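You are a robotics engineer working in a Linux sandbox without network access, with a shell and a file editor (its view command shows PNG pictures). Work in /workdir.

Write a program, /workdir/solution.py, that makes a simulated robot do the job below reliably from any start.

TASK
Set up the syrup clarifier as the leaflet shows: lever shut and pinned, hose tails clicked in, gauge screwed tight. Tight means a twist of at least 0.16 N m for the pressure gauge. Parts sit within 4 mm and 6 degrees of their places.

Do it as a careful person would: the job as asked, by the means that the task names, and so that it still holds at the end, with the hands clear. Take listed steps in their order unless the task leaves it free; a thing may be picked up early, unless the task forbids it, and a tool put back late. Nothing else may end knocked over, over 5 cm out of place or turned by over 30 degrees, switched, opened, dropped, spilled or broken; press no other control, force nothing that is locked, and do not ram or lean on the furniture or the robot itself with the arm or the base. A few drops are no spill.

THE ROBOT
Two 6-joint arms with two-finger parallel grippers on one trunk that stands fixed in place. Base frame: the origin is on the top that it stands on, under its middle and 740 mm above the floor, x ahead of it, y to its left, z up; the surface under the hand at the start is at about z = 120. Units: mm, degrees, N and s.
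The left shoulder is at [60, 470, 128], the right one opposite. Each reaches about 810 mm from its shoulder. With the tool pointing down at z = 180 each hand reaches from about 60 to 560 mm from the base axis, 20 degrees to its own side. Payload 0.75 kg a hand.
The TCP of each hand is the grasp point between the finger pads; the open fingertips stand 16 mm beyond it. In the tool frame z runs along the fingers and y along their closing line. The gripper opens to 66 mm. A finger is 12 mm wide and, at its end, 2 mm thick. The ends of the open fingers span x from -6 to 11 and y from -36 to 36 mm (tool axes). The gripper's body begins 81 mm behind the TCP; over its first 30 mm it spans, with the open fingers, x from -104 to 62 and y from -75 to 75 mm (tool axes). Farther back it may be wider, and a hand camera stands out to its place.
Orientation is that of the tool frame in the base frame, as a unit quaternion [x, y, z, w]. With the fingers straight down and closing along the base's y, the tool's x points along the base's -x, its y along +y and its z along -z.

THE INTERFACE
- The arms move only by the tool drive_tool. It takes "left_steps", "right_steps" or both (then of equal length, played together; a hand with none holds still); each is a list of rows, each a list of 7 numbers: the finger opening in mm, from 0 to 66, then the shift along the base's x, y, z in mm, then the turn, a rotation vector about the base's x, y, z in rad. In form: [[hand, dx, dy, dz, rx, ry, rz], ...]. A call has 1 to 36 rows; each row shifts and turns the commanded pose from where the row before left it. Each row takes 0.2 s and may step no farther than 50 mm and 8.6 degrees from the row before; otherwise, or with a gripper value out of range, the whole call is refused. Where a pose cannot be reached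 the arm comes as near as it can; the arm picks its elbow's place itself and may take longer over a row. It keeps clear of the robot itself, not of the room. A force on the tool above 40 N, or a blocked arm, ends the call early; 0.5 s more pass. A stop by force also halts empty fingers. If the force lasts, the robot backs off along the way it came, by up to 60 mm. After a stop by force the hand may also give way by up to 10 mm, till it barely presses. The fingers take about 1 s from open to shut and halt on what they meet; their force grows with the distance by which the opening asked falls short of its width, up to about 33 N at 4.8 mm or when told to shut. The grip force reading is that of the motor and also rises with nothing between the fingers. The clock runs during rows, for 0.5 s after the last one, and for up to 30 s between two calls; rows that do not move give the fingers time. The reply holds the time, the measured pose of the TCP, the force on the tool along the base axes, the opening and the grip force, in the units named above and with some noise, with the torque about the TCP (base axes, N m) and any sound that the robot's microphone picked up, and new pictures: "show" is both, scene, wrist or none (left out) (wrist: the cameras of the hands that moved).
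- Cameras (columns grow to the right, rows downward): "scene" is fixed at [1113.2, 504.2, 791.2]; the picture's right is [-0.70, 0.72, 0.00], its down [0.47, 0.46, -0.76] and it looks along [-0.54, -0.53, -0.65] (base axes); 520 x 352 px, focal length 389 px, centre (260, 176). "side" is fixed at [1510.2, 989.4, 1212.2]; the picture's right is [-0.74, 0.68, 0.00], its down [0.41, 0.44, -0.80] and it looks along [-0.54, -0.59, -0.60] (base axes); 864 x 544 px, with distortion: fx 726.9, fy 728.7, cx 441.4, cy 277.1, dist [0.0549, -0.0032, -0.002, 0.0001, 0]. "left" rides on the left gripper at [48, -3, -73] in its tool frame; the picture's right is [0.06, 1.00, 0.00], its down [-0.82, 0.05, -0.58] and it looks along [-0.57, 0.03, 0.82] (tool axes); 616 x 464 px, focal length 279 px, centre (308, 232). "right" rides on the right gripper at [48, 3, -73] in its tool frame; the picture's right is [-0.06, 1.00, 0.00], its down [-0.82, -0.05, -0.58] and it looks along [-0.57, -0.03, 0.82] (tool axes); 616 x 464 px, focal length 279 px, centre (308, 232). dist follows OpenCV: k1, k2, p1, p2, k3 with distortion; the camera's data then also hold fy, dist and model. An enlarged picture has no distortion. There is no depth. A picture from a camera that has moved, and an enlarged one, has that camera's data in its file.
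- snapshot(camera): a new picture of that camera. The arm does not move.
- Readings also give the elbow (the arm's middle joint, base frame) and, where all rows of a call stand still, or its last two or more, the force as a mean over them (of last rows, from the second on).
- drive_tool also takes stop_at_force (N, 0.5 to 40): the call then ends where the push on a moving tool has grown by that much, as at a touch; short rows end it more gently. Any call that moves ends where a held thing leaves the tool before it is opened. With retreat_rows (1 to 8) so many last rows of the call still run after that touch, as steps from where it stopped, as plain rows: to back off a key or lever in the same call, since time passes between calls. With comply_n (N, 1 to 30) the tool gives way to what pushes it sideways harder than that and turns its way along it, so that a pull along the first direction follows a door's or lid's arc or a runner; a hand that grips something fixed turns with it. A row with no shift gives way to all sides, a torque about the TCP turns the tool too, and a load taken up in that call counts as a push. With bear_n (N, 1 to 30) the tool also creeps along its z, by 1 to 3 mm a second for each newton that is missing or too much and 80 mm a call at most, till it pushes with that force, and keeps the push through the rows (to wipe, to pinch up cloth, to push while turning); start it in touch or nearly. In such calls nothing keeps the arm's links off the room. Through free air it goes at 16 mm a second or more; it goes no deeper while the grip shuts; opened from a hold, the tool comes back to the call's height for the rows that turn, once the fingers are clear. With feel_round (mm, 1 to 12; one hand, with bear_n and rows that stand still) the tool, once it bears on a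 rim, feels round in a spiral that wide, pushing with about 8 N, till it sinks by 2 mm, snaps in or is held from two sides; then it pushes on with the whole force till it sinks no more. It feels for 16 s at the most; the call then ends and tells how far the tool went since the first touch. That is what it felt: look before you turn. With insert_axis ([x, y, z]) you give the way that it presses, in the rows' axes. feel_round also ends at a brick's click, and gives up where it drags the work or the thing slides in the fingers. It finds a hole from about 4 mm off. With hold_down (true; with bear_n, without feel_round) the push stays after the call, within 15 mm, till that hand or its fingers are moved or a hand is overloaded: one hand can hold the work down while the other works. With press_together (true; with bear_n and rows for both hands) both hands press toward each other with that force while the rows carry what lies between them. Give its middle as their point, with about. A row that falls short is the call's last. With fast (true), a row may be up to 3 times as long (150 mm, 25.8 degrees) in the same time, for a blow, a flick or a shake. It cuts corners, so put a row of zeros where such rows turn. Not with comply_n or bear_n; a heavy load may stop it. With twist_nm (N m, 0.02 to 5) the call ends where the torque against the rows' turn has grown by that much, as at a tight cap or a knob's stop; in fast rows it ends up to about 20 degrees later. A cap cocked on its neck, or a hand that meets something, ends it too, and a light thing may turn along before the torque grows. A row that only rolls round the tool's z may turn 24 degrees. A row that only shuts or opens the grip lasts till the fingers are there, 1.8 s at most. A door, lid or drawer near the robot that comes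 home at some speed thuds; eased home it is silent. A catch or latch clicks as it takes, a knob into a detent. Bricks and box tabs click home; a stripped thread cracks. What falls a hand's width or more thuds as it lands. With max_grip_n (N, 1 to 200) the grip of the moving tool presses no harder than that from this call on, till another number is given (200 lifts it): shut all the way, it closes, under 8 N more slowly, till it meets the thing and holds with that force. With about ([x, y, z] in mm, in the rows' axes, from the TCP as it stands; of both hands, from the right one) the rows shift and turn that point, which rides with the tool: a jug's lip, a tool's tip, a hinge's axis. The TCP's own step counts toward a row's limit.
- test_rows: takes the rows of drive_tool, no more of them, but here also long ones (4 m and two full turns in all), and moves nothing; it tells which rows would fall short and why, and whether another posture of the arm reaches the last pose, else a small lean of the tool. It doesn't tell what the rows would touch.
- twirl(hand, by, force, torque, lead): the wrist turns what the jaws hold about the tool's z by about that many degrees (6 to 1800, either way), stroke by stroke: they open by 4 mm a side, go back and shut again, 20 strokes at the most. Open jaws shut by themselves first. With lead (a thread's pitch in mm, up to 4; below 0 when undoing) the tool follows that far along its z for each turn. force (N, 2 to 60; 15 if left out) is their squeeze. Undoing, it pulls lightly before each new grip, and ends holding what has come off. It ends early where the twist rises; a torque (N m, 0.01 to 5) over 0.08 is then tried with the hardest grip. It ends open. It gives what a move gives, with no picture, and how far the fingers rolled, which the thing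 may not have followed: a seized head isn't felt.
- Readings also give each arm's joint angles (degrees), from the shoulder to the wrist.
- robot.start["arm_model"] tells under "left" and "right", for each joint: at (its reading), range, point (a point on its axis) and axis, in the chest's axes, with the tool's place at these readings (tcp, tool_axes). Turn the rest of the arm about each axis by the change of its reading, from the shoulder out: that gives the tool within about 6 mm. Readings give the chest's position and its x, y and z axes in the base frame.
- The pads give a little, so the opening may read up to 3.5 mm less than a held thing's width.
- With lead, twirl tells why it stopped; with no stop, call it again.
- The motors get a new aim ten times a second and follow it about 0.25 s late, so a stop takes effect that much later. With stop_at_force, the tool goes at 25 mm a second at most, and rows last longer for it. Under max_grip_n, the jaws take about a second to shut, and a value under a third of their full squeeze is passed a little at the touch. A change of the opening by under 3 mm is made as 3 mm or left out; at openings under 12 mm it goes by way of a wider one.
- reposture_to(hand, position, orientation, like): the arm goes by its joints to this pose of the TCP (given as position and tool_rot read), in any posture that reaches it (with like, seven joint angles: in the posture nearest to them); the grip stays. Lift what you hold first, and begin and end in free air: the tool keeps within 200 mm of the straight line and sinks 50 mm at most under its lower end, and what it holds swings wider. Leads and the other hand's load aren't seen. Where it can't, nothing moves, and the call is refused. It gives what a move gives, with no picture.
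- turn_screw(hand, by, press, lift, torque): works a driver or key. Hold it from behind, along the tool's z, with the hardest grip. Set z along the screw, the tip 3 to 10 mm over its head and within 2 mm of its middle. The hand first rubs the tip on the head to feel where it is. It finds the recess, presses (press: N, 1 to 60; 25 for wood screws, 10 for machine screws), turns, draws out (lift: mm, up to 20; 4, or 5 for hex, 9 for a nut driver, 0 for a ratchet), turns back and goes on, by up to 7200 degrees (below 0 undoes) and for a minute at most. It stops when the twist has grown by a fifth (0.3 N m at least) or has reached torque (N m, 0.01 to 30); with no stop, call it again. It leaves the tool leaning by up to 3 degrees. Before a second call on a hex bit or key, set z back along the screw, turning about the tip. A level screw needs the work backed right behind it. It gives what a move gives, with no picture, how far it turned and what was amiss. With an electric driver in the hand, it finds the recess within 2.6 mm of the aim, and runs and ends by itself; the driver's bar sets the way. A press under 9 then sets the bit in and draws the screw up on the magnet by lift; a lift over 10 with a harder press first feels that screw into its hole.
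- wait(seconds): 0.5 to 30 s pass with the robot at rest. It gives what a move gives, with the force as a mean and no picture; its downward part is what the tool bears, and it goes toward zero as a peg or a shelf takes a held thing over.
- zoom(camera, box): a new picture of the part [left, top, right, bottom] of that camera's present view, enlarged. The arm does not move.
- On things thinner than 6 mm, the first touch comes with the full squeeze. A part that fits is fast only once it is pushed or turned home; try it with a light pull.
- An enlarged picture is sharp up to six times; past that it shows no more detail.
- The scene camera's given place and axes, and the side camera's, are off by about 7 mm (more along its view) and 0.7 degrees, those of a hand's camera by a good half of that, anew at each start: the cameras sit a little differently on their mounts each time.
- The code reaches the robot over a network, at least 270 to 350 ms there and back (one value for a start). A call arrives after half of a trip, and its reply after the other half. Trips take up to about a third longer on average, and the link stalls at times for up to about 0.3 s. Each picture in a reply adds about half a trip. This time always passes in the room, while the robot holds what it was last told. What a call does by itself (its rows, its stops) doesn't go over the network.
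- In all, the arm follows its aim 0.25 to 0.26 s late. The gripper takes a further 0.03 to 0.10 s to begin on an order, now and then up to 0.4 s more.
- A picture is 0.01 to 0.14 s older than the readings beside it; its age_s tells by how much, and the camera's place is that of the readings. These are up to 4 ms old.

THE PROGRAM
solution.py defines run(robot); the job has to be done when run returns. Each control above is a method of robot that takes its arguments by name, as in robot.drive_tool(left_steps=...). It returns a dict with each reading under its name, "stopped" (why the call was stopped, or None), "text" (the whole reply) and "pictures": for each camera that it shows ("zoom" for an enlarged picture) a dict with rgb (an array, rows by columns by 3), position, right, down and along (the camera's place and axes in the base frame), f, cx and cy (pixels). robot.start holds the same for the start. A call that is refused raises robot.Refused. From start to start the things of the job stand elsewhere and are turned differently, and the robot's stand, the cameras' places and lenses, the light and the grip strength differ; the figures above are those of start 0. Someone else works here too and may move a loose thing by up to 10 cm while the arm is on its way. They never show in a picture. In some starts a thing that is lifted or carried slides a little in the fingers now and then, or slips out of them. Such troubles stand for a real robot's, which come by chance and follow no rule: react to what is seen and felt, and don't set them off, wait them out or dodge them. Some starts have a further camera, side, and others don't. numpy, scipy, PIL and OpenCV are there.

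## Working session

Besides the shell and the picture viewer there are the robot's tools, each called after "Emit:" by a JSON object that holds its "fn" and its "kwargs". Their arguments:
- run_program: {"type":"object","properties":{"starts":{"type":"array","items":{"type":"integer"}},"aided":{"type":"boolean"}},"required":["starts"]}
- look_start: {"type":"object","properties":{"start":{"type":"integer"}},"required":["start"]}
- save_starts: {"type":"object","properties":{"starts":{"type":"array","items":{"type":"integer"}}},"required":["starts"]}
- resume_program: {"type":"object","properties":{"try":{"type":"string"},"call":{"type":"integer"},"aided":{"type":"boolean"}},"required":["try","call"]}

Start 0 reads:
t: 0.0
left_position: [327.4, 132.5, 266.3]
left_tool_rot: [0.002, 1.0, 0.006, -0.004]
left_ft_force: [-0.6, -0.3, 0.0]
left_moment: [0.03, 0.03, -0.03]
left_width: 66.1
left_finger_force: 0.0
left_joint angles: [51.6, 16.2, 0.0, 60.9, 0.0, 103.7, 51.4]
left_elbow: [147.0, 359.0, 398.8]
right_position: [328.8, -715.8, 255.6]
right_tool_rot: [0.002, 1.0, 0.008, -0.011]
right_ft_force: [0.2, -0.1, -0.4]
right_moment: [0.0, 0.0, 0.01]
right_width: 66.1
right_finger_force: 0.1
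right_joint angles: [-42.4, 2.2, 0.0, 82.2, -0.1, 97.2, -42.3]
right_elbow: [112.9, -518.0, 426.1]
chest position: [0.0, -0.1, 128.0]
chest axes: [[1.0, 0.0004, 0.0], [-0.0004, 1.0, 0.0], [0.0, 0.0, 1.0]]
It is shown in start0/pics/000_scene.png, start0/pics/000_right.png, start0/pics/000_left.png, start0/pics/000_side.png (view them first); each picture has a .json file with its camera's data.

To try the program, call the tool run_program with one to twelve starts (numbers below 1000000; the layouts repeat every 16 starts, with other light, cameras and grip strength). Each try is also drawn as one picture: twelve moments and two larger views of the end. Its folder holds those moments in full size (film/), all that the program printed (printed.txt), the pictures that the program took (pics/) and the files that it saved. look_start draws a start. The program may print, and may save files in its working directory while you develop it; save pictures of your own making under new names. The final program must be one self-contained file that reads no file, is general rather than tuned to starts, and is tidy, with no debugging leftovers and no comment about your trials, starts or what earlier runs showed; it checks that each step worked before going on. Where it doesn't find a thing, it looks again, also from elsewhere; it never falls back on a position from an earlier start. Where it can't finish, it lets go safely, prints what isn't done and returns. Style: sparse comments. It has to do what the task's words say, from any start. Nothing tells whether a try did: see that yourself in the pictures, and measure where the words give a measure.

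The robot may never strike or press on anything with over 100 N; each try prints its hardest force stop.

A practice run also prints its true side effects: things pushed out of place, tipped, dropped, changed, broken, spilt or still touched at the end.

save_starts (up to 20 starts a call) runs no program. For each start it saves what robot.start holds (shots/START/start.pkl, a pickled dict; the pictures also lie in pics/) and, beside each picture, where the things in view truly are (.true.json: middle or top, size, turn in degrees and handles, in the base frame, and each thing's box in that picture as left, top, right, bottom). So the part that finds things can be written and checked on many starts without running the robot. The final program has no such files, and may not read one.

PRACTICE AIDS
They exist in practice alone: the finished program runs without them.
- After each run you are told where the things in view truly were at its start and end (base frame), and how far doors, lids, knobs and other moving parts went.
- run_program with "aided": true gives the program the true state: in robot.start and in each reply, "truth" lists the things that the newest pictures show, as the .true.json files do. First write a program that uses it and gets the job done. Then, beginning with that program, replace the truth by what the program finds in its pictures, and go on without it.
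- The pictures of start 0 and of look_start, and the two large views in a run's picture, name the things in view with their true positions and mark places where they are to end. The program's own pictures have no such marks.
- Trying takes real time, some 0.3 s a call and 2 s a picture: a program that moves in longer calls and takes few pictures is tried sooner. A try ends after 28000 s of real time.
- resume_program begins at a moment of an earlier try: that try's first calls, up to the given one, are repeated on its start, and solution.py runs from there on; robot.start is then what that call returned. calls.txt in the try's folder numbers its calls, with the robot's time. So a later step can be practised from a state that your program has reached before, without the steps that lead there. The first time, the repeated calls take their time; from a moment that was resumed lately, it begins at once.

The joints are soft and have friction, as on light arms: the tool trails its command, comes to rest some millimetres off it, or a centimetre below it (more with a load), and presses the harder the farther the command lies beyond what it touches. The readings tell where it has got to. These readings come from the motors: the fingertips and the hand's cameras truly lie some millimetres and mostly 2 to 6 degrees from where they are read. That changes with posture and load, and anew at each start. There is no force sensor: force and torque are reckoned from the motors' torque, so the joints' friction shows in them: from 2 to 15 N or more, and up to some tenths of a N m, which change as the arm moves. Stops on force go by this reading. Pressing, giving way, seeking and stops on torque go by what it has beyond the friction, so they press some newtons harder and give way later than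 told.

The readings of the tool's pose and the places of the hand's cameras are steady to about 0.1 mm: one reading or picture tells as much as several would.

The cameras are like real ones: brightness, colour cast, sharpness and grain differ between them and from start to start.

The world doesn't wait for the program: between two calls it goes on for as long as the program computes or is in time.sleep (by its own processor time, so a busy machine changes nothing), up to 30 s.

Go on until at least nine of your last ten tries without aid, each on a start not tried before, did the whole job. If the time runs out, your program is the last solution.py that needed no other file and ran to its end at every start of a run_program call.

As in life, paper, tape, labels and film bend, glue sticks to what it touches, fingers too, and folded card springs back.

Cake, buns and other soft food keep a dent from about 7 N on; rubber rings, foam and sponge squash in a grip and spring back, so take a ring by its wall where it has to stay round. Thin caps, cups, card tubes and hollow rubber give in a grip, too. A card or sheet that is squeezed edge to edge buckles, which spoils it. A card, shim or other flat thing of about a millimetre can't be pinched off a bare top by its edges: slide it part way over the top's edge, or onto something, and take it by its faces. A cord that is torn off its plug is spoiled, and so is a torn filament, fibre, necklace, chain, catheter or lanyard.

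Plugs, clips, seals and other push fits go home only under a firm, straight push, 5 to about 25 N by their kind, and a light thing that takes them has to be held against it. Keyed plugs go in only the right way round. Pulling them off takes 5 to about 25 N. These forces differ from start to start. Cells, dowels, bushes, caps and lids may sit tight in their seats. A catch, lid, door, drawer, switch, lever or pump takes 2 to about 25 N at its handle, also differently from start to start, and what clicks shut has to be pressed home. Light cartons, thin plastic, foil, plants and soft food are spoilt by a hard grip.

```bash
cd /workdir; ls -laR . | head -60; nproc; free -g; python3 -c "import cv2, numpy, scipy; print(cv2.__version__, numpy.__version__, scipy.__version__)"; pip list 2>/dev/null | head -50
```

```text
.:
total 16
drwxr-xr-x  4 agent agent 4096 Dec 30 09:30 .
drwxr-xr-x 22 root  root  4096 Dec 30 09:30 ..
drwxr-xr-x  2 agent agent 4096 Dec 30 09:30 pics
drwxr-xr-x  3 agent agent 4096 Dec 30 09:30 start0

./pics:
total 8
drwxr-xr-x 2 agent agent 4096 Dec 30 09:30 .
drwxr-xr-x 4 agent agent 4096 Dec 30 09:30 ..

./start0:
total 12
drwxr-xr-x 3 agent agent 4096 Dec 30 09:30 .
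drwxr-xr-x 4 agent agent 4096 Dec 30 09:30 ..
drwxr-xr-x 2 agent agent 4096 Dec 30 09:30 pics

./start0/pics:
total 1872
drwxr-xr-x 2 agent agent   4096 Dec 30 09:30 .
drwxr-xr-x 3 agent agent   4096 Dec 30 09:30 ..
-rw-r--r-- 1 agent agent    192 Jan  1  1970 000_left.json
-rw-r--r-- 1 agent agent 428882 Jan  1  1970 000_left.png
-rw-r--r-- 1 agent agent    197 Jan  1  1970 000_right.json
-rw-r--r-- 1 agent agent 331198 Jan  1  1970 000_right.png
-rw-r--r-- 1 agent agent    195 Jan  1  1970 000_scene.json
-rw-r--r-- 1 agent agent 332523 Jan  1  1970 000_scene.png
-rw-r--r-- 1 agent agent    272 Jan  1  1970 000_side.json
-rw-r--r-- 1 agent agent 794502 Jan  1  1970 000_side.png
2
               total        used        free      shared  buff/cache   available
Mem:               3           0           3           0           0           3
Swap:              0           0           0
4.12.0 2.3.5 1.16.1
```

View /workdir/start0/pics/000_scene.png

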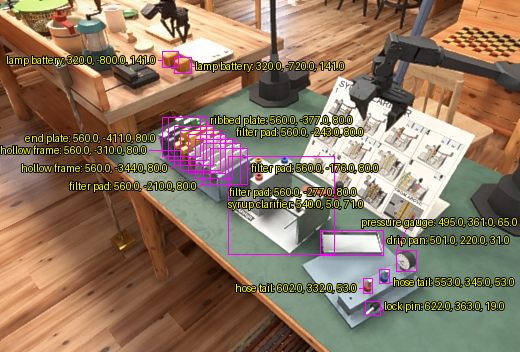

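View /workdir/start0/pics/000_side.png

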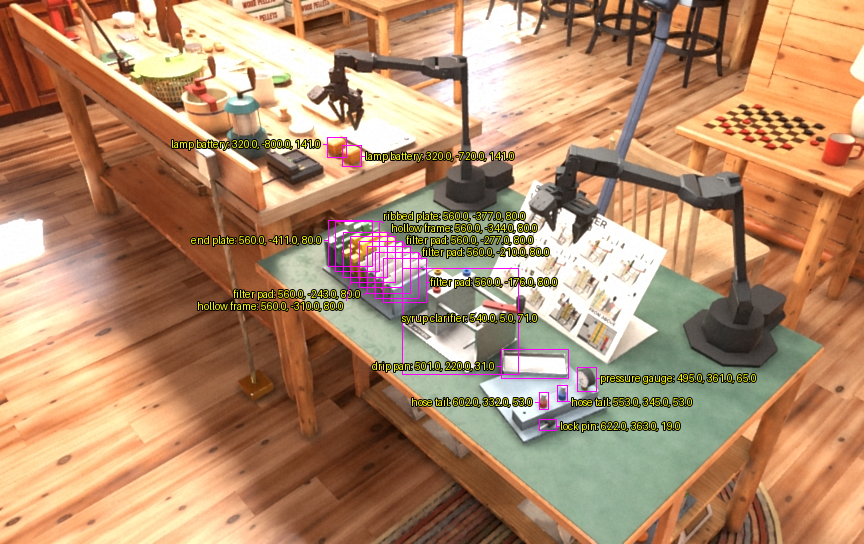

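View /workdir/start0/pics/000_left.png

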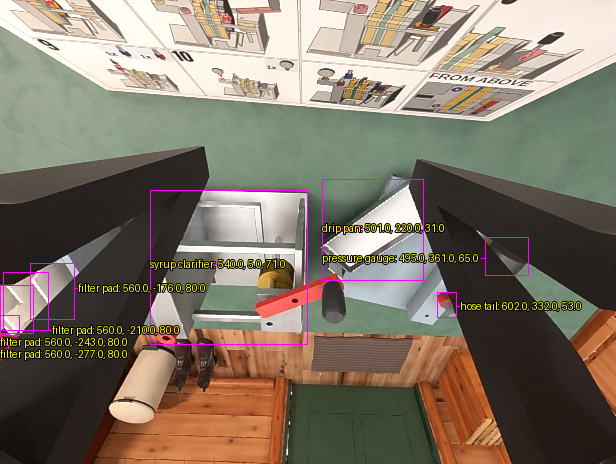

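View /workdir/start0/pics/000_right.png

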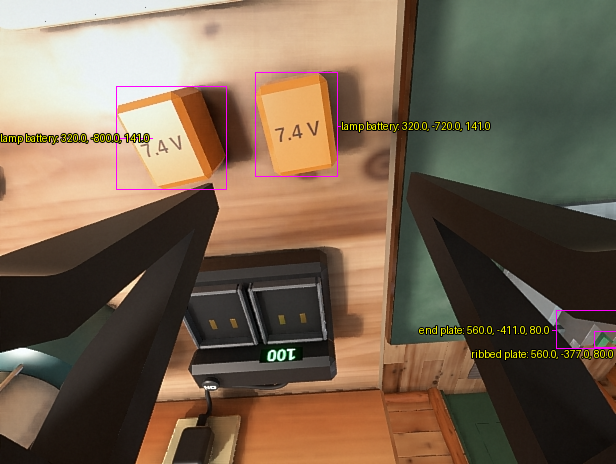

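Emit:
{"fn": "save_starts", "kwargs": {"starts": [0,1,2,3,4,5,6,7,8,9,10,11,12,13,14,15]}}

```text
shots/0: start.pkl, pics/000_scene.true.json, pics/000_right.true.json, pics/000_left.true.json, pics/000_side.true.json
shots/1: start.pkl, pics/000_scene.true.json, pics/000_right.true.json, pics/000_left.true.json, pics/000_side.true.json
shots/2: start.pkl, pics/000_scene.true.json, pics/000_right.true.json, pics/000_left.true.json, pics/000_side.true.json
shots/3: start.pkl, pics/000_scene.true.json, pics/000_right.true.json, pics/000_left.true.json, pics/000_side.true.json
shots/4: start.pkl, pics/000_scene.true.json, pics/000_right.true.json, pics/000_left.true.json, pics/000_side.true.json
shots/5: start.pkl, pics/000_scene.true.json, pics/000_right.true.json, pics/000_left.true.json, pics/000_side.true.json
shots/6: start.pkl, pics/000_scene.true.json, pics/000_right.true.json, pics/000_left.true.json, pics/000_side.true.json
shots/7: start.pkl, pics/000_scene.true.json, pics/000_right.true.json, pics/000_left.true.json, pics/000_side.true.json
shots/8: start.pkl, pics/000_scene.true.json, pics/000_right.true.json, pics/000_left.true.json, pics/000_side.true.json
shots/9: start.pkl, pics/000_scene.true.json, pics/000_right.true.json, pics/000_left.true.json, pics/000_side.true.json
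shots/10: start.pkl, pics/000_scene.true.json, pics/000_right.true.json, pics/000_left.true.json, pics/000_side.true.json
shots/11: start.pkl, pics/000_scene.true.json, pics/000_right.true.json, pics/000_left.true.json, pics/000_side.true.json
shots/12: start.pkl, pics/000_scene.true.json, pics/000_right.true.json, pics/000_left.true.json, pics/000_side.true.json
shots/13: start.pkl, pics/000_scene.true.json, pics/000_right.true.json, pics/000_left.true.json, pics/000_side.true.json
shots/14: start.pkl, pics/000_scene.true.json, pics/000_right.true.json, pics/000_left.true.json, pics/000_side.true.json
shots/15: start.pkl, pics/000_scene.true.json, pics/000_right.true.json, pics/000_left.true.json, pics/000_side.true.json
```

```bash
cd /workdir; cat start0/pics/*.json; ls -R shots | head -40
```

```text
{"position": [280.4, 129.5, 339.2], "right": [-0.0554, 0.9984, 0.0115], "down": [0.8213, 0.039, 0.569], "along": [0.5677, 0.041, -0.8222], "f": 279.2, "cx": 308.0, "cy": 232.0, "age_s": 0.041}{"position": [282.9, -713.5, 328.9], "right": [0.0648, 0.9978, 0.0149], "down": [0.8276, -0.0621, 0.5579], "along": [0.5575, -0.0239, -0.8298], "f": 279.2, "cx": 308.0, "cy": 232.0, "age_s": 0.045}{"position": [1113.2, 504.2, 791.2], "right": [-0.6988, 0.7153, 0.0], "down": [0.4674, 0.4567, -0.7569], "along": [-0.5414, -0.529, -0.6535], "f": 389.2, "cx": 260.0, "cy": 176.0, "age_s": 0.082}{"position": [1510.2, 989.4, 1212.2], "right": [-0.7367, 0.6762, 0.0], "down": [0.4057, 0.4421, -0.8], "along": [-0.5409, -0.5894, -0.6001], "f": 726.9, "cx": 441.4, "cy": 277.1, "fy": 728.7, "dist": [0.0549, -0.0032, -0.002, 0.0001, 0], "model": "radial", "age_s": 0.099}shots:
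0
1
10
11
12
13
14
15
2
3
4
5
6
7
8
9

shots/0:
pics
start.pkl

shots/0/pics:
000_left.json
000_left.png
000_left.true.json
000_right.json
000_right.png
000_right.true.json
000_scene.json
000_scene.png
000_scene.true.json
000_side.json
000_side.png
000_side.true.json

shots/1:
pics
start.pkl
```

```bash
cd /workdir; cat shots/0/pics/000_side.true.json; echo; python3 -c "
import pickle
d=pickle.load(open('shots/0/start.pkl','rb'))
for k,v in d.items():
    if k=='pictures':
        for c,p in v.items(): print(c,{a:(b if a!='rgb' else b.shape) for a,b in p.items()})
    else: print(k,':',v)
"
```

```text
{"time_s": 0.0, "things": [{"name": "syrup clarifier", "centre": [540.0, 5.0, 71.0], "size": [238.0, 175.0, 142.0], "yaw": 90.0, "tilt": 0, "foot_top_z": [0.0, 142.0], "box": [402, 268, 518, 374]}, {"name": "filter pad", "centre": [560.0, -176.0, 80.0], "size": [4.0, 140.0, 122.0], "yaw": 90.0, "tilt": 0, "foot_top_z": [19.0, 141.0], "box": [383, 258, 426, 302]}, {"name": "hollow frame", "centre": [560.0, -344.0, 80.0], "size": [16.0, 140.0, 122.0], "yaw": 90.0, "tilt": 0, "foot_top_z": [19.0, 141.0], "box": [343, 232, 387, 277]}, {"name": "filter pad", "centre": [560.0, -210.0, 80.0], "size": [4.0, 140.0, 122.0], "yaw": 90.0, "tilt": 0, "foot_top_z": [19.0, 141.0], "box": [375, 252, 418, 298]}, {"name": "ribbed plate", "centre": [560.0, -377.0, 80.0], "size": [10.0, 140.0, 122.0], "yaw": 90.0, "tilt": 0, "foot_top_z": [19.0, 141.0], "box": [335, 221, 379, 271]}, {"name": "filter pad", "centre": [560.0, -243.0, 80.0], "size": [4.0, 140.0, 122.0], "yaw": 90.0, "tilt": 0, "foot_top_z": [19.0, 141.0], "box": [367, 246, 410, 293]}, {"name": "hollow frame", "centre": [560.0, -310.0, 80.0], "size": [16.0, 140.0, 122.0], "yaw": 90.0, "tilt": 0, "foot_top_z": [19.0, 141.0], "box":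 [350, 236, 395, 282]}, {"name": "filter pad", "centre": [560.0, -277.0, 80.0], "size": [4.0, 140.0, 122.0], "yaw": 90.0, "tilt": 0, "foot_top_z": [19.0, 141.0], "box": [359, 241, 402, 287]}, {"name": "end plate", "centre": [560.0, -411.0, 80.0], "size": [14.0, 140.0, 122.0], "yaw": 90.0, "tilt": 0, "foot_top_z": [19.0, 141.0], "box": [328, 220, 372, 266]}, {"name": "drip pan", "centre": [501.0, 220.0, 31.0], "size": [67.0, 153.0, 40.0], "yaw": 44.0, "tilt": 0, "foot_top_z": [11.0, 51.0], "box": [501, 349, 568, 378]}, {"name": "lock pin", "centre": [622.0, 363.0, 19.0], "size": [16.0, 16.0, 42.0], "yaw": -98.0, "tilt": 90, "foot_top_z": [10.0, 28.0], "box": [539, 419, 556, 430]}, {"name": "hose tail", "centre": [602.0, 332.0, 53.0], "size": [19.0, 19.0, 46.0], "yaw": 75.0, "tilt": 0, "foot_top_z": [30.0, 76.0], "box": [539, 392, 548, 409]}, {"name": "hose tail", "centre": [553.0, 345.0, 53.0], "size": [19.0, 19.0, 46.0], "yaw": 75.0, "tilt": 0, "foot_top_z": [30.0, 76.0], "box": [557, 385, 567, 401]}, {"name": "pressure gauge", "centre": [495.0, 361.0, 65.0], "size": [42.0, 20.0, 63.0], "yaw": 75.0, "tilt": 0, "foot_top_z": [33.0, 96.0], "box": [577, 367, 596, 391]}, {"name": "lamp battery", "centre": [320.0, -720.0, 141.0], "size": [40.0, 52.0, 42.0], "yaw": 94.0, "tilt": 0, "foot_top_z": [120.0, 162.0], "box": [342, 145, 361, 166]}, {"name": "lamp battery", "centre": [320.0, -800.0, 141.0], "size": [40.0, 52.0, 42.0], "yaw": 97.0, "tilt": 0, "foot_top_z": [120.0, 162.0], "box": [327, 137, 346, 157]}]}
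stopped : None
text : t: 0.0
left_position: [327.4, 132.5, 266.3]
left_tool_rot: [0.002, 1.0, 0.006, -0.004]
left_ft_force: [-0.6, -0.3, 0.0]
left_moment: [0.03, 0.03, -0.03]
left_width: 66.1
left_finger_force: 0.0
left_joint angles: [51.6, 16.2, 0.0, 60.9, 0.0, 103.7, 51.4]
left_elbow: [147.0, 359.0, 398.8]
right_position: [328.8, -715.8, 255.6]
right_tool_rot: [0.002, 1.0, 0.008, -0.011]
right_ft_force: [0.2, -0.1, -0.4]
right_moment: [0.0, 0.0, 0.01]
right_width: 66.1
right_finger_force: 0.1
right_joint angles: [-42.4, 2.2, 0.0, 82.2, -0.1, 97.2, -42.3]
right_elbow: [112.9, -518.0, 426.1]
chest position: [0.0, -0.1, 128.0]
chest axes: [[1.0, 0.0004, 0.0], [-0.0004, 1.0, 0.0], [0.0, 0.0, 1.0]]
t : 0.0
left_position : [327.4, 132.5, 266.3]
left_tool_rot : [0.002, 1.0, 0.006, -0.004]
left_ft_force : [-0.6, -0.3, 0.0]
left_moment : [0.03, 0.03, -0.03]
left_width : 66.1
left_finger_force : 0.0
left_joint angles : [51.6, 16.2, 0.0, 60.9, 0.0, 103.7, 51.4]
left_elbow : [147.0, 359.0, 398.8]
right_position : [328.8, -715.8, 255.6]
right_tool_rot : [0.002, 1.0, 0.008, -0.011]
right_ft_force : [0.2, -0.1, -0.4]
right_moment : [0.0, 0.0, 0.01]
right_width : 66.1
right_finger_force : 0.1
right_joint angles : [-42.4, 2.2, 0.0, 82.2, -0.1, 97.2, -42.3]
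right_elbow : [112.9, -518.0, 426.1]
chest position : [0.0, -0.1, 128.0]
chest axes : [[1.0, 0.0004, 0.0], [-0.0004, 1.0, 0.0], [0.0, 0.0, 1.0]]
scene {'position': array([1113.2,  504.2,  791.2]), 'right': array([-0.6988,  0.7153,  0.    ]), 'down': array([ 0.4674,  0.4567, -0.7569]), 'along': array([-0.5414, -0.529 , -0.6535]), 'f': 389.2, 'cx': 260.0, 'cy': 176.0, 'age_s': 0.082, 'rgb': (352, 520, 3)}
right {'position': array([ 282.9, -713.5,  328.9]), 'right': array([0.0648, 0.9978, 0.0149]), 'down': array([ 0.8276, -0.0621,  0.5579]), 'along': array([ 0.5575, -0.0239, -0.8298]), 'f': 279.2, 'cx': 308.0, 'cy': 232.0, 'age_s': 0.045, 'rgb': (464, 616, 3)}
left {'position': array([280.4, 129.5, 339.2]), 'right': array([-0.0554,  0.9984,  0.0115]), 'down': array([0.8213, 0.039 , 0.569 ]), 'along': array([ 0.5677,  0.041 , -0.8222]), 'f': 279.2, 'cx': 308.0, 'cy': 232.0, 'age_s': 0.041, 'rgb': (464, 616, 3)}
side {'position': array([1510.2,  989.4, 1212.2]), 'right': array([-0.7367,  0.6762,  0.    ]), 'down': array([ 0.4057,  0.4421, -0.8   ]), 'along': array([-0.5409, -0.5894, -0.6001]), 'f': 726.9, 'cx': 441.4, 'cy': 277.1, 'fy': 728.7, 'dist': array([ 0.0549, -0.0032, -0.002 ,  0.0001,  0.    ]), 'model': 'radial', 'age_s': 0.099, 'rgb': (544, 864, 3)}
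arm_model : {'left': {'at': [51.63, 16.24, 0.0, 60.93, -0.02, 103.67, 51.37], 'range': [[-175.0, 175.0], [-104.0, 70.0], [0.0, 0.0], [2.0, 178.0], [-175.0, 175.0], [-105.0, 126.0], [-175.0, 175.0]], 'point': [[60.0, 470.0, -48.0], [60.0, 470.0, 0.0], [60.0, 470.0, 0.0], [147.6, 359.4, 271.4], [268.6, 206.5, 315.8], [329.1, 130.1, 338.0], [328.2, 131.3, 233.3]], 'axis': [[0.0, 0.0, -1.0], [0.7841, 0.6207, 0.0], [0.0, 0.0, 0.0], [0.7841, 0.6207, 0.0], [-0.6052, 0.7645, -0.2221], [0.784, 0.6207, 0.0003], [0.0088, -0.0116, 0.9999]], 'slides': [False, False, False, False, False, False, False], 'tcp': [327.4, 132.4, 138.3], 'tool_axes': [[-1.0, 0.0037, 0.008], [0.0038, 0.9999, 0.0116], [-0.008, 0.0116, -0.9999]]}, 'right': {'at': [-42.43, 2.17, 0.0, 82.16, -0.12, 97.2, -42.27], 'range': [[-175.0, 175.0], [-104.0, 70.0], [0.0, 0.0], [2.0, 178.0], [-175.0, 175.0], [-105.0, 126.0], [-175.0, 175.0]], 'point': [[60.0, -470.0, -48.0], [60.0, -470.0, 0.0], [60.0, -470.0, 0.0], [112.3, -517.8, 297.6], [259.2, -652.1, 317.3], [332.7, -719.2, 327.2], [330.5, -717.5, 222.5]], 'axis': [[0.0, 0.0, 1.0], [0.6746, 0.7382, 0.0], [0.0, 0.0, 0.0], [0.6746, 0.7382, 0.0], [0.7345, -0.6713, 0.0989], [0.6748, 0.738, -0.0022], [-0.0211, 0.0164, -0.9996]], 'slides': [False, False, False, False, False, False, False], 'tcp': [328.5, -715.9, 127.6], 'tool_axes': [[-0.9998, 0.0036, 0.0204], [0.004, 0.9999, 0.0163], [-0.0203, 0.0163, -0.9997]]}}
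```

View /workdir/shots/0/pics/000_side.png

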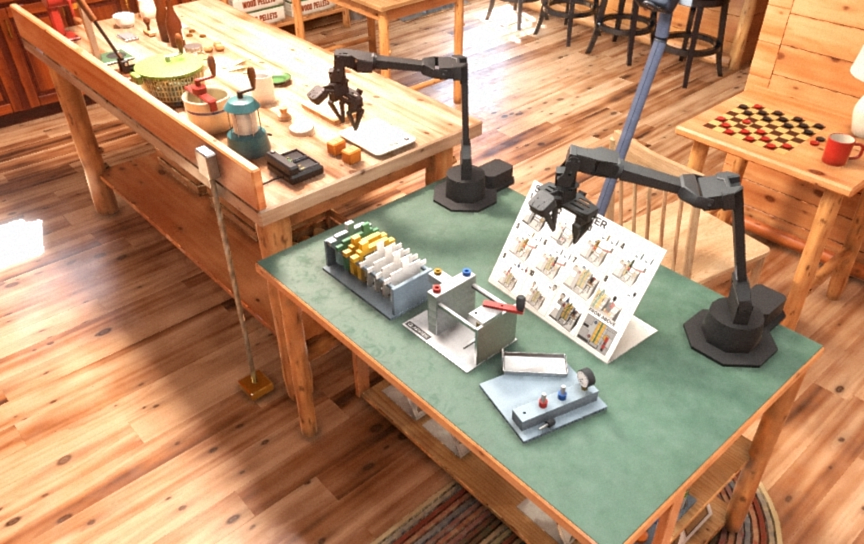

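```bash
cd /workdir; python3 -c "
import json,glob,pickle
for s in range(16):
    th={}
    allt=[]
    for f in sorted(glob.glob(f'shots/{s}/pics/*.true.json')):
        for t in json.load(open(f))['things']:
            k=(t['name'],tuple(t['centre']))
            th[k]=t
    d=pickle.load(open(f'shots/{s}/start.pkl','rb'))
    print('START',s,d['left_position'],d['right_position'],d['chest position'],d['chest axes'][0], d['scene']['position'], d['scene']['f'], d['left']['f'], d['right']['f'], d['arm_model']['left']['point'][1])
    for k,t in sorted(th.items()):
        if 'battery' in k[0]: continue
        print('   ',t['name'],t['centre'],t['yaw'],t['tilt'], t['size'] if s==1 else '')
" > notes_starts.txt; head -64 notes_starts.txt; grep START notes_starts.txt; grep syrup notes_starts.txt; grep 'end plate' notes_starts.txt; grep 'drip' notes_starts.txt; grep 'gauge' notes_starts.txt
python3 -c "
from PIL import Image
W=Image.new('RGB',(520*4,352*4))
for s in range(16):
    W.paste(Image.open(f'shots/{s}/pics/000_scene.png'),((s%4)*520,(s//4)*352))
W.save('pics/all_scene.png')
"
```

```text
Traceback (most recent call last):
  File "<string>", line 11, in <module>
    print('START',s,d['left_position'],d['right_position'],d['chest position'],d['chest axes'][0], d['scene']['position'], d['scene']['f'], d['left']['f'], d['right']['f'], d['arm_model']['left']['point'][1])
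                                                                                                   ~^^^^^^^^^
KeyError: 'scene'
```

View /workdir/pics/all_scene.png

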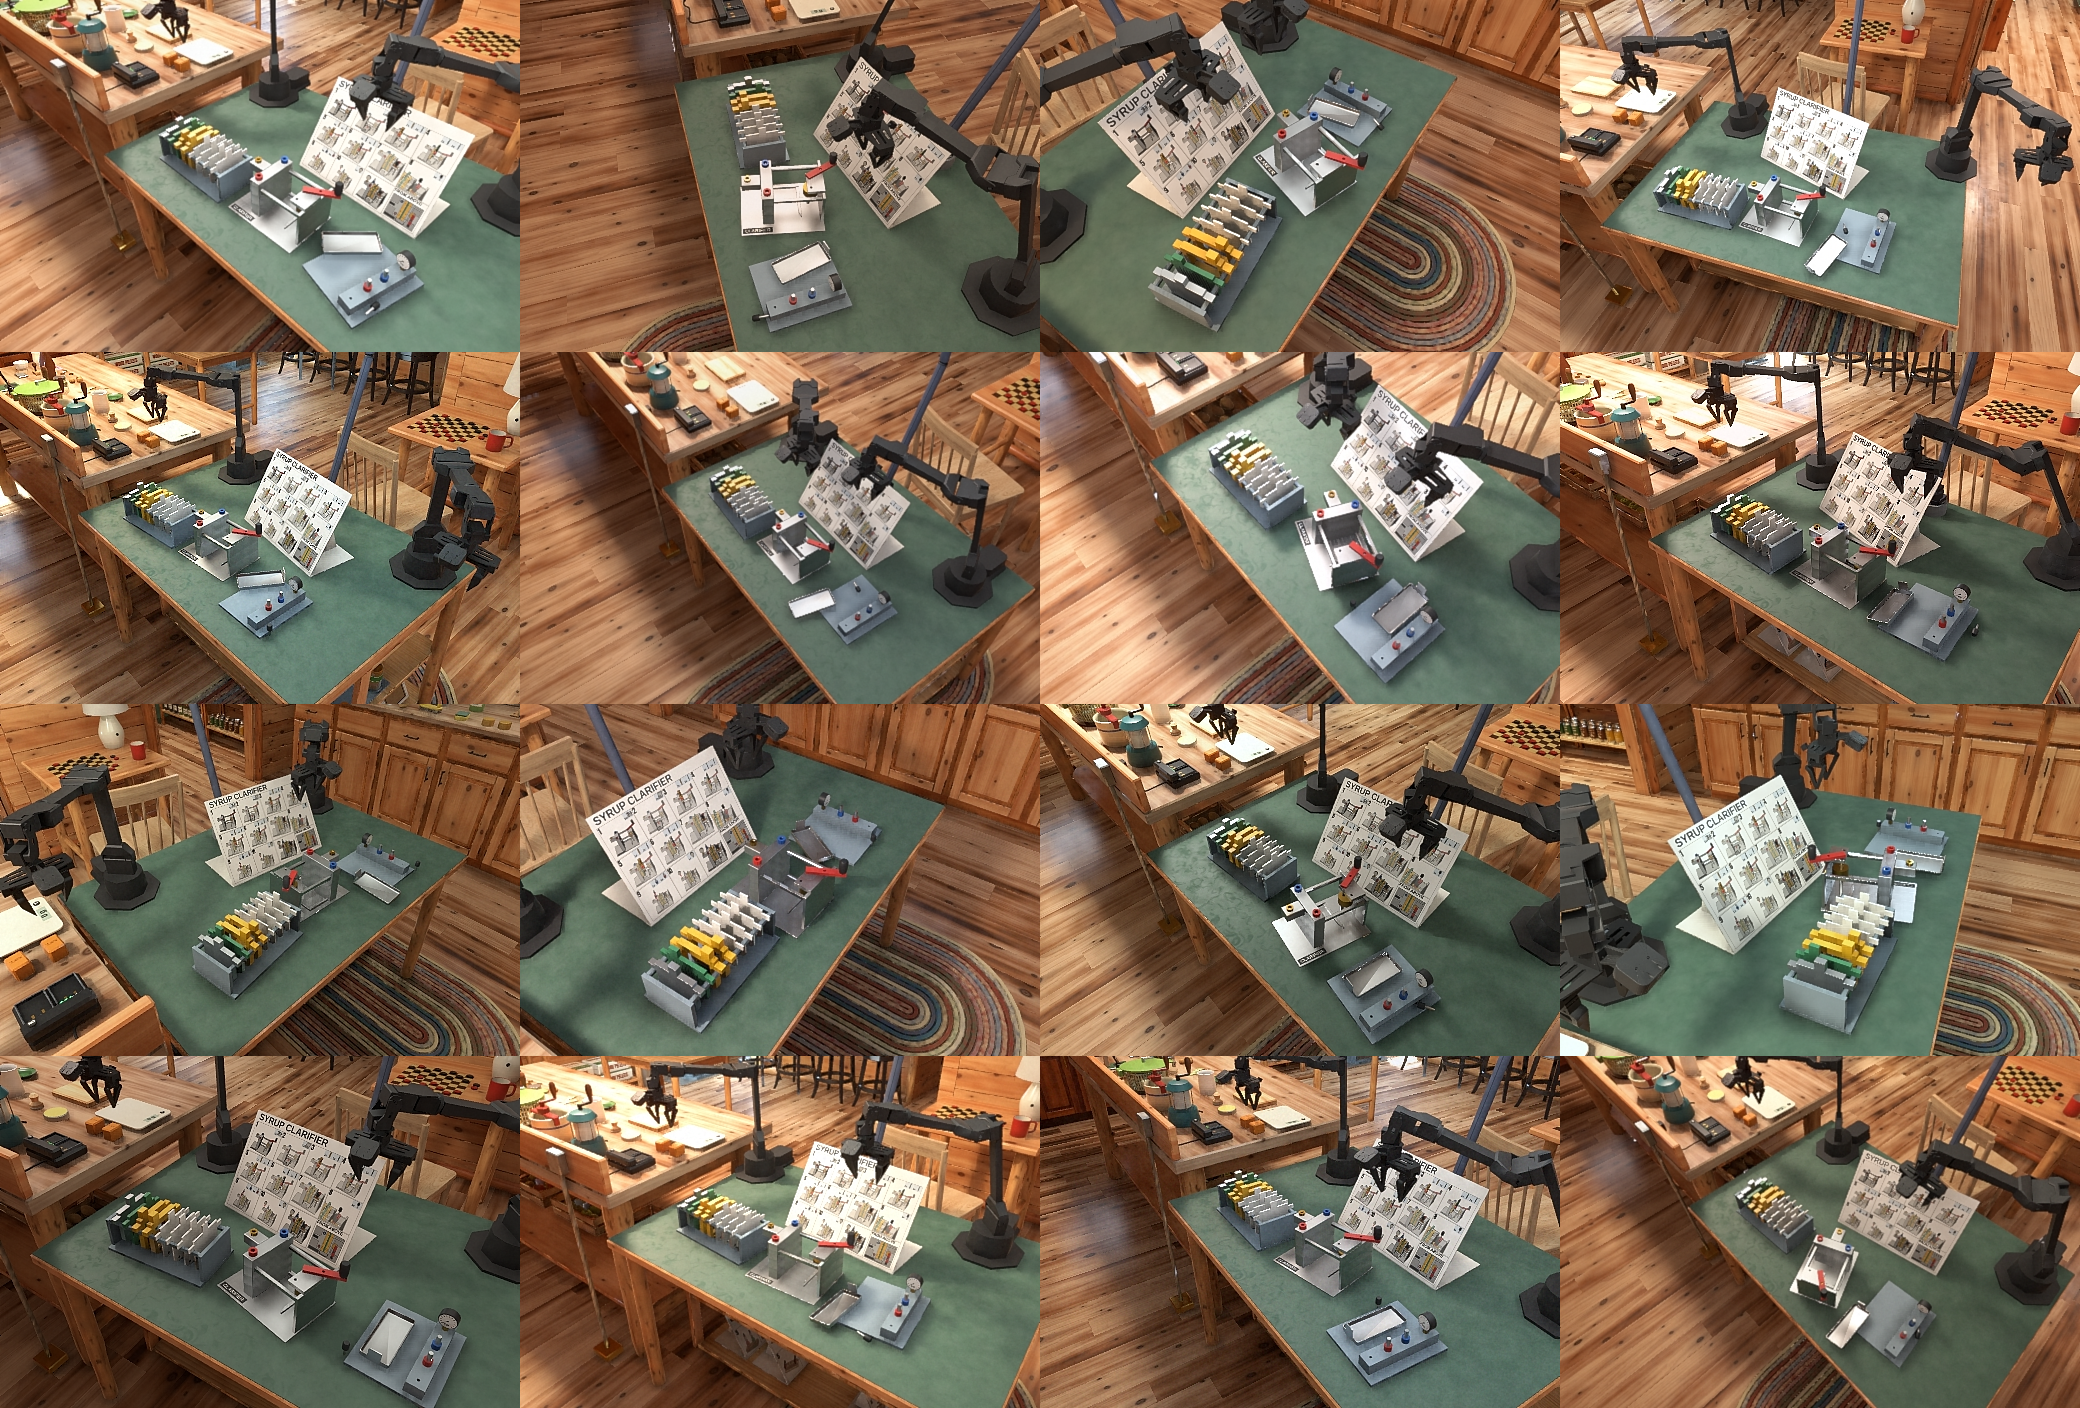

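```bash
cd /workdir; python3 -c "
import json,glob,pickle
import numpy as np
for s in range(16):
    th={}
    for f in sorted(glob.glob(f'shots/{s}/pics/*.true.json')):
        for t in json.load(open(f))['things']:
            k=(t['name'],tuple(t['centre']))
            th[k]=t
    d=pickle.load(open(f'shots/{s}/start.pkl','rb'))
    P=d['pictures']
    print('START',s,d['left_position'],d['right_position'],d['chest position'],d['chest axes'][0], P['scene']['position'], P['scene']['f'], P['left']['f'], P['right']['f'], list(P), d['arm_model']['left']['point'][1])
    for k,t in sorted(th.items()):
        if 'battery' in k[0]: continue
        print('   ',s,t['name'],t['centre'],t['yaw'],t['tilt'], t['size'] if s==1 else '')
" > notes_starts.txt; sed -n 16,31p notes_starts.txt; grep START notes_starts.txt; grep syrup notes_starts.txt; grep 'end plate' notes_starts.txt; grep 'drip' notes_starts.txt; grep 'gauge' notes_starts.txt; grep 'pin' notes_starts.txt
```

```text
START 1 [330.0, 125.2, 267.1] [265.0, -641.2, 284.5] [0.1, -0.0, 128.2] [1.0, 0.0004, 0.0] [ 773.1  815.6 1156.7] 476.9 279.2 279.2 ['scene', 'right', 'left', 'side'] [60.0, 470.0, 0.0]
START 0 [327.4, 132.5, 266.3] [328.8, -715.8, 255.6] [0.0, -0.1, 128.0] [1.0, 0.0004, 0.0] [1113.2  504.2  791.2] 389.2 279.2 279.2 ['scene', 'right', 'left', 'side'] [60.0, 470.0, 0.0]
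START 1 [330.0, 125.2, 267.1] [265.0, -641.2, 284.5] [0.1, -0.0, 128.2] [1.0, 0.0004, 0.0] [ 773.1  815.6 1156.7] 476.9 279.2 279.2 ['scene', 'right', 'left', 'side'] [60.0, 470.0, 0.0]
    0 syrup clarifier [540.0, 5.0, 71.0] 90.0 0 
    0 end plate [560.0, -411.0, 80.0] 90.0 0 
    0 drip pan [501.0, 220.0, 31.0] 44.0 0 
    0 pressure gauge [495.0, 361.0, 65.0] 75.0 0 
    0 lock pin [622.0, 363.0, 19.0] -98.0 90 Traceback (most recent call last):
  File "<string>", line 15, in <module>
    print('   ',s,t['name'],t['centre'],t['yaw'],t['tilt'], t['size'] if s==1 else '')
                                        ~^^^^^^^
KeyError: 'yaw'
```

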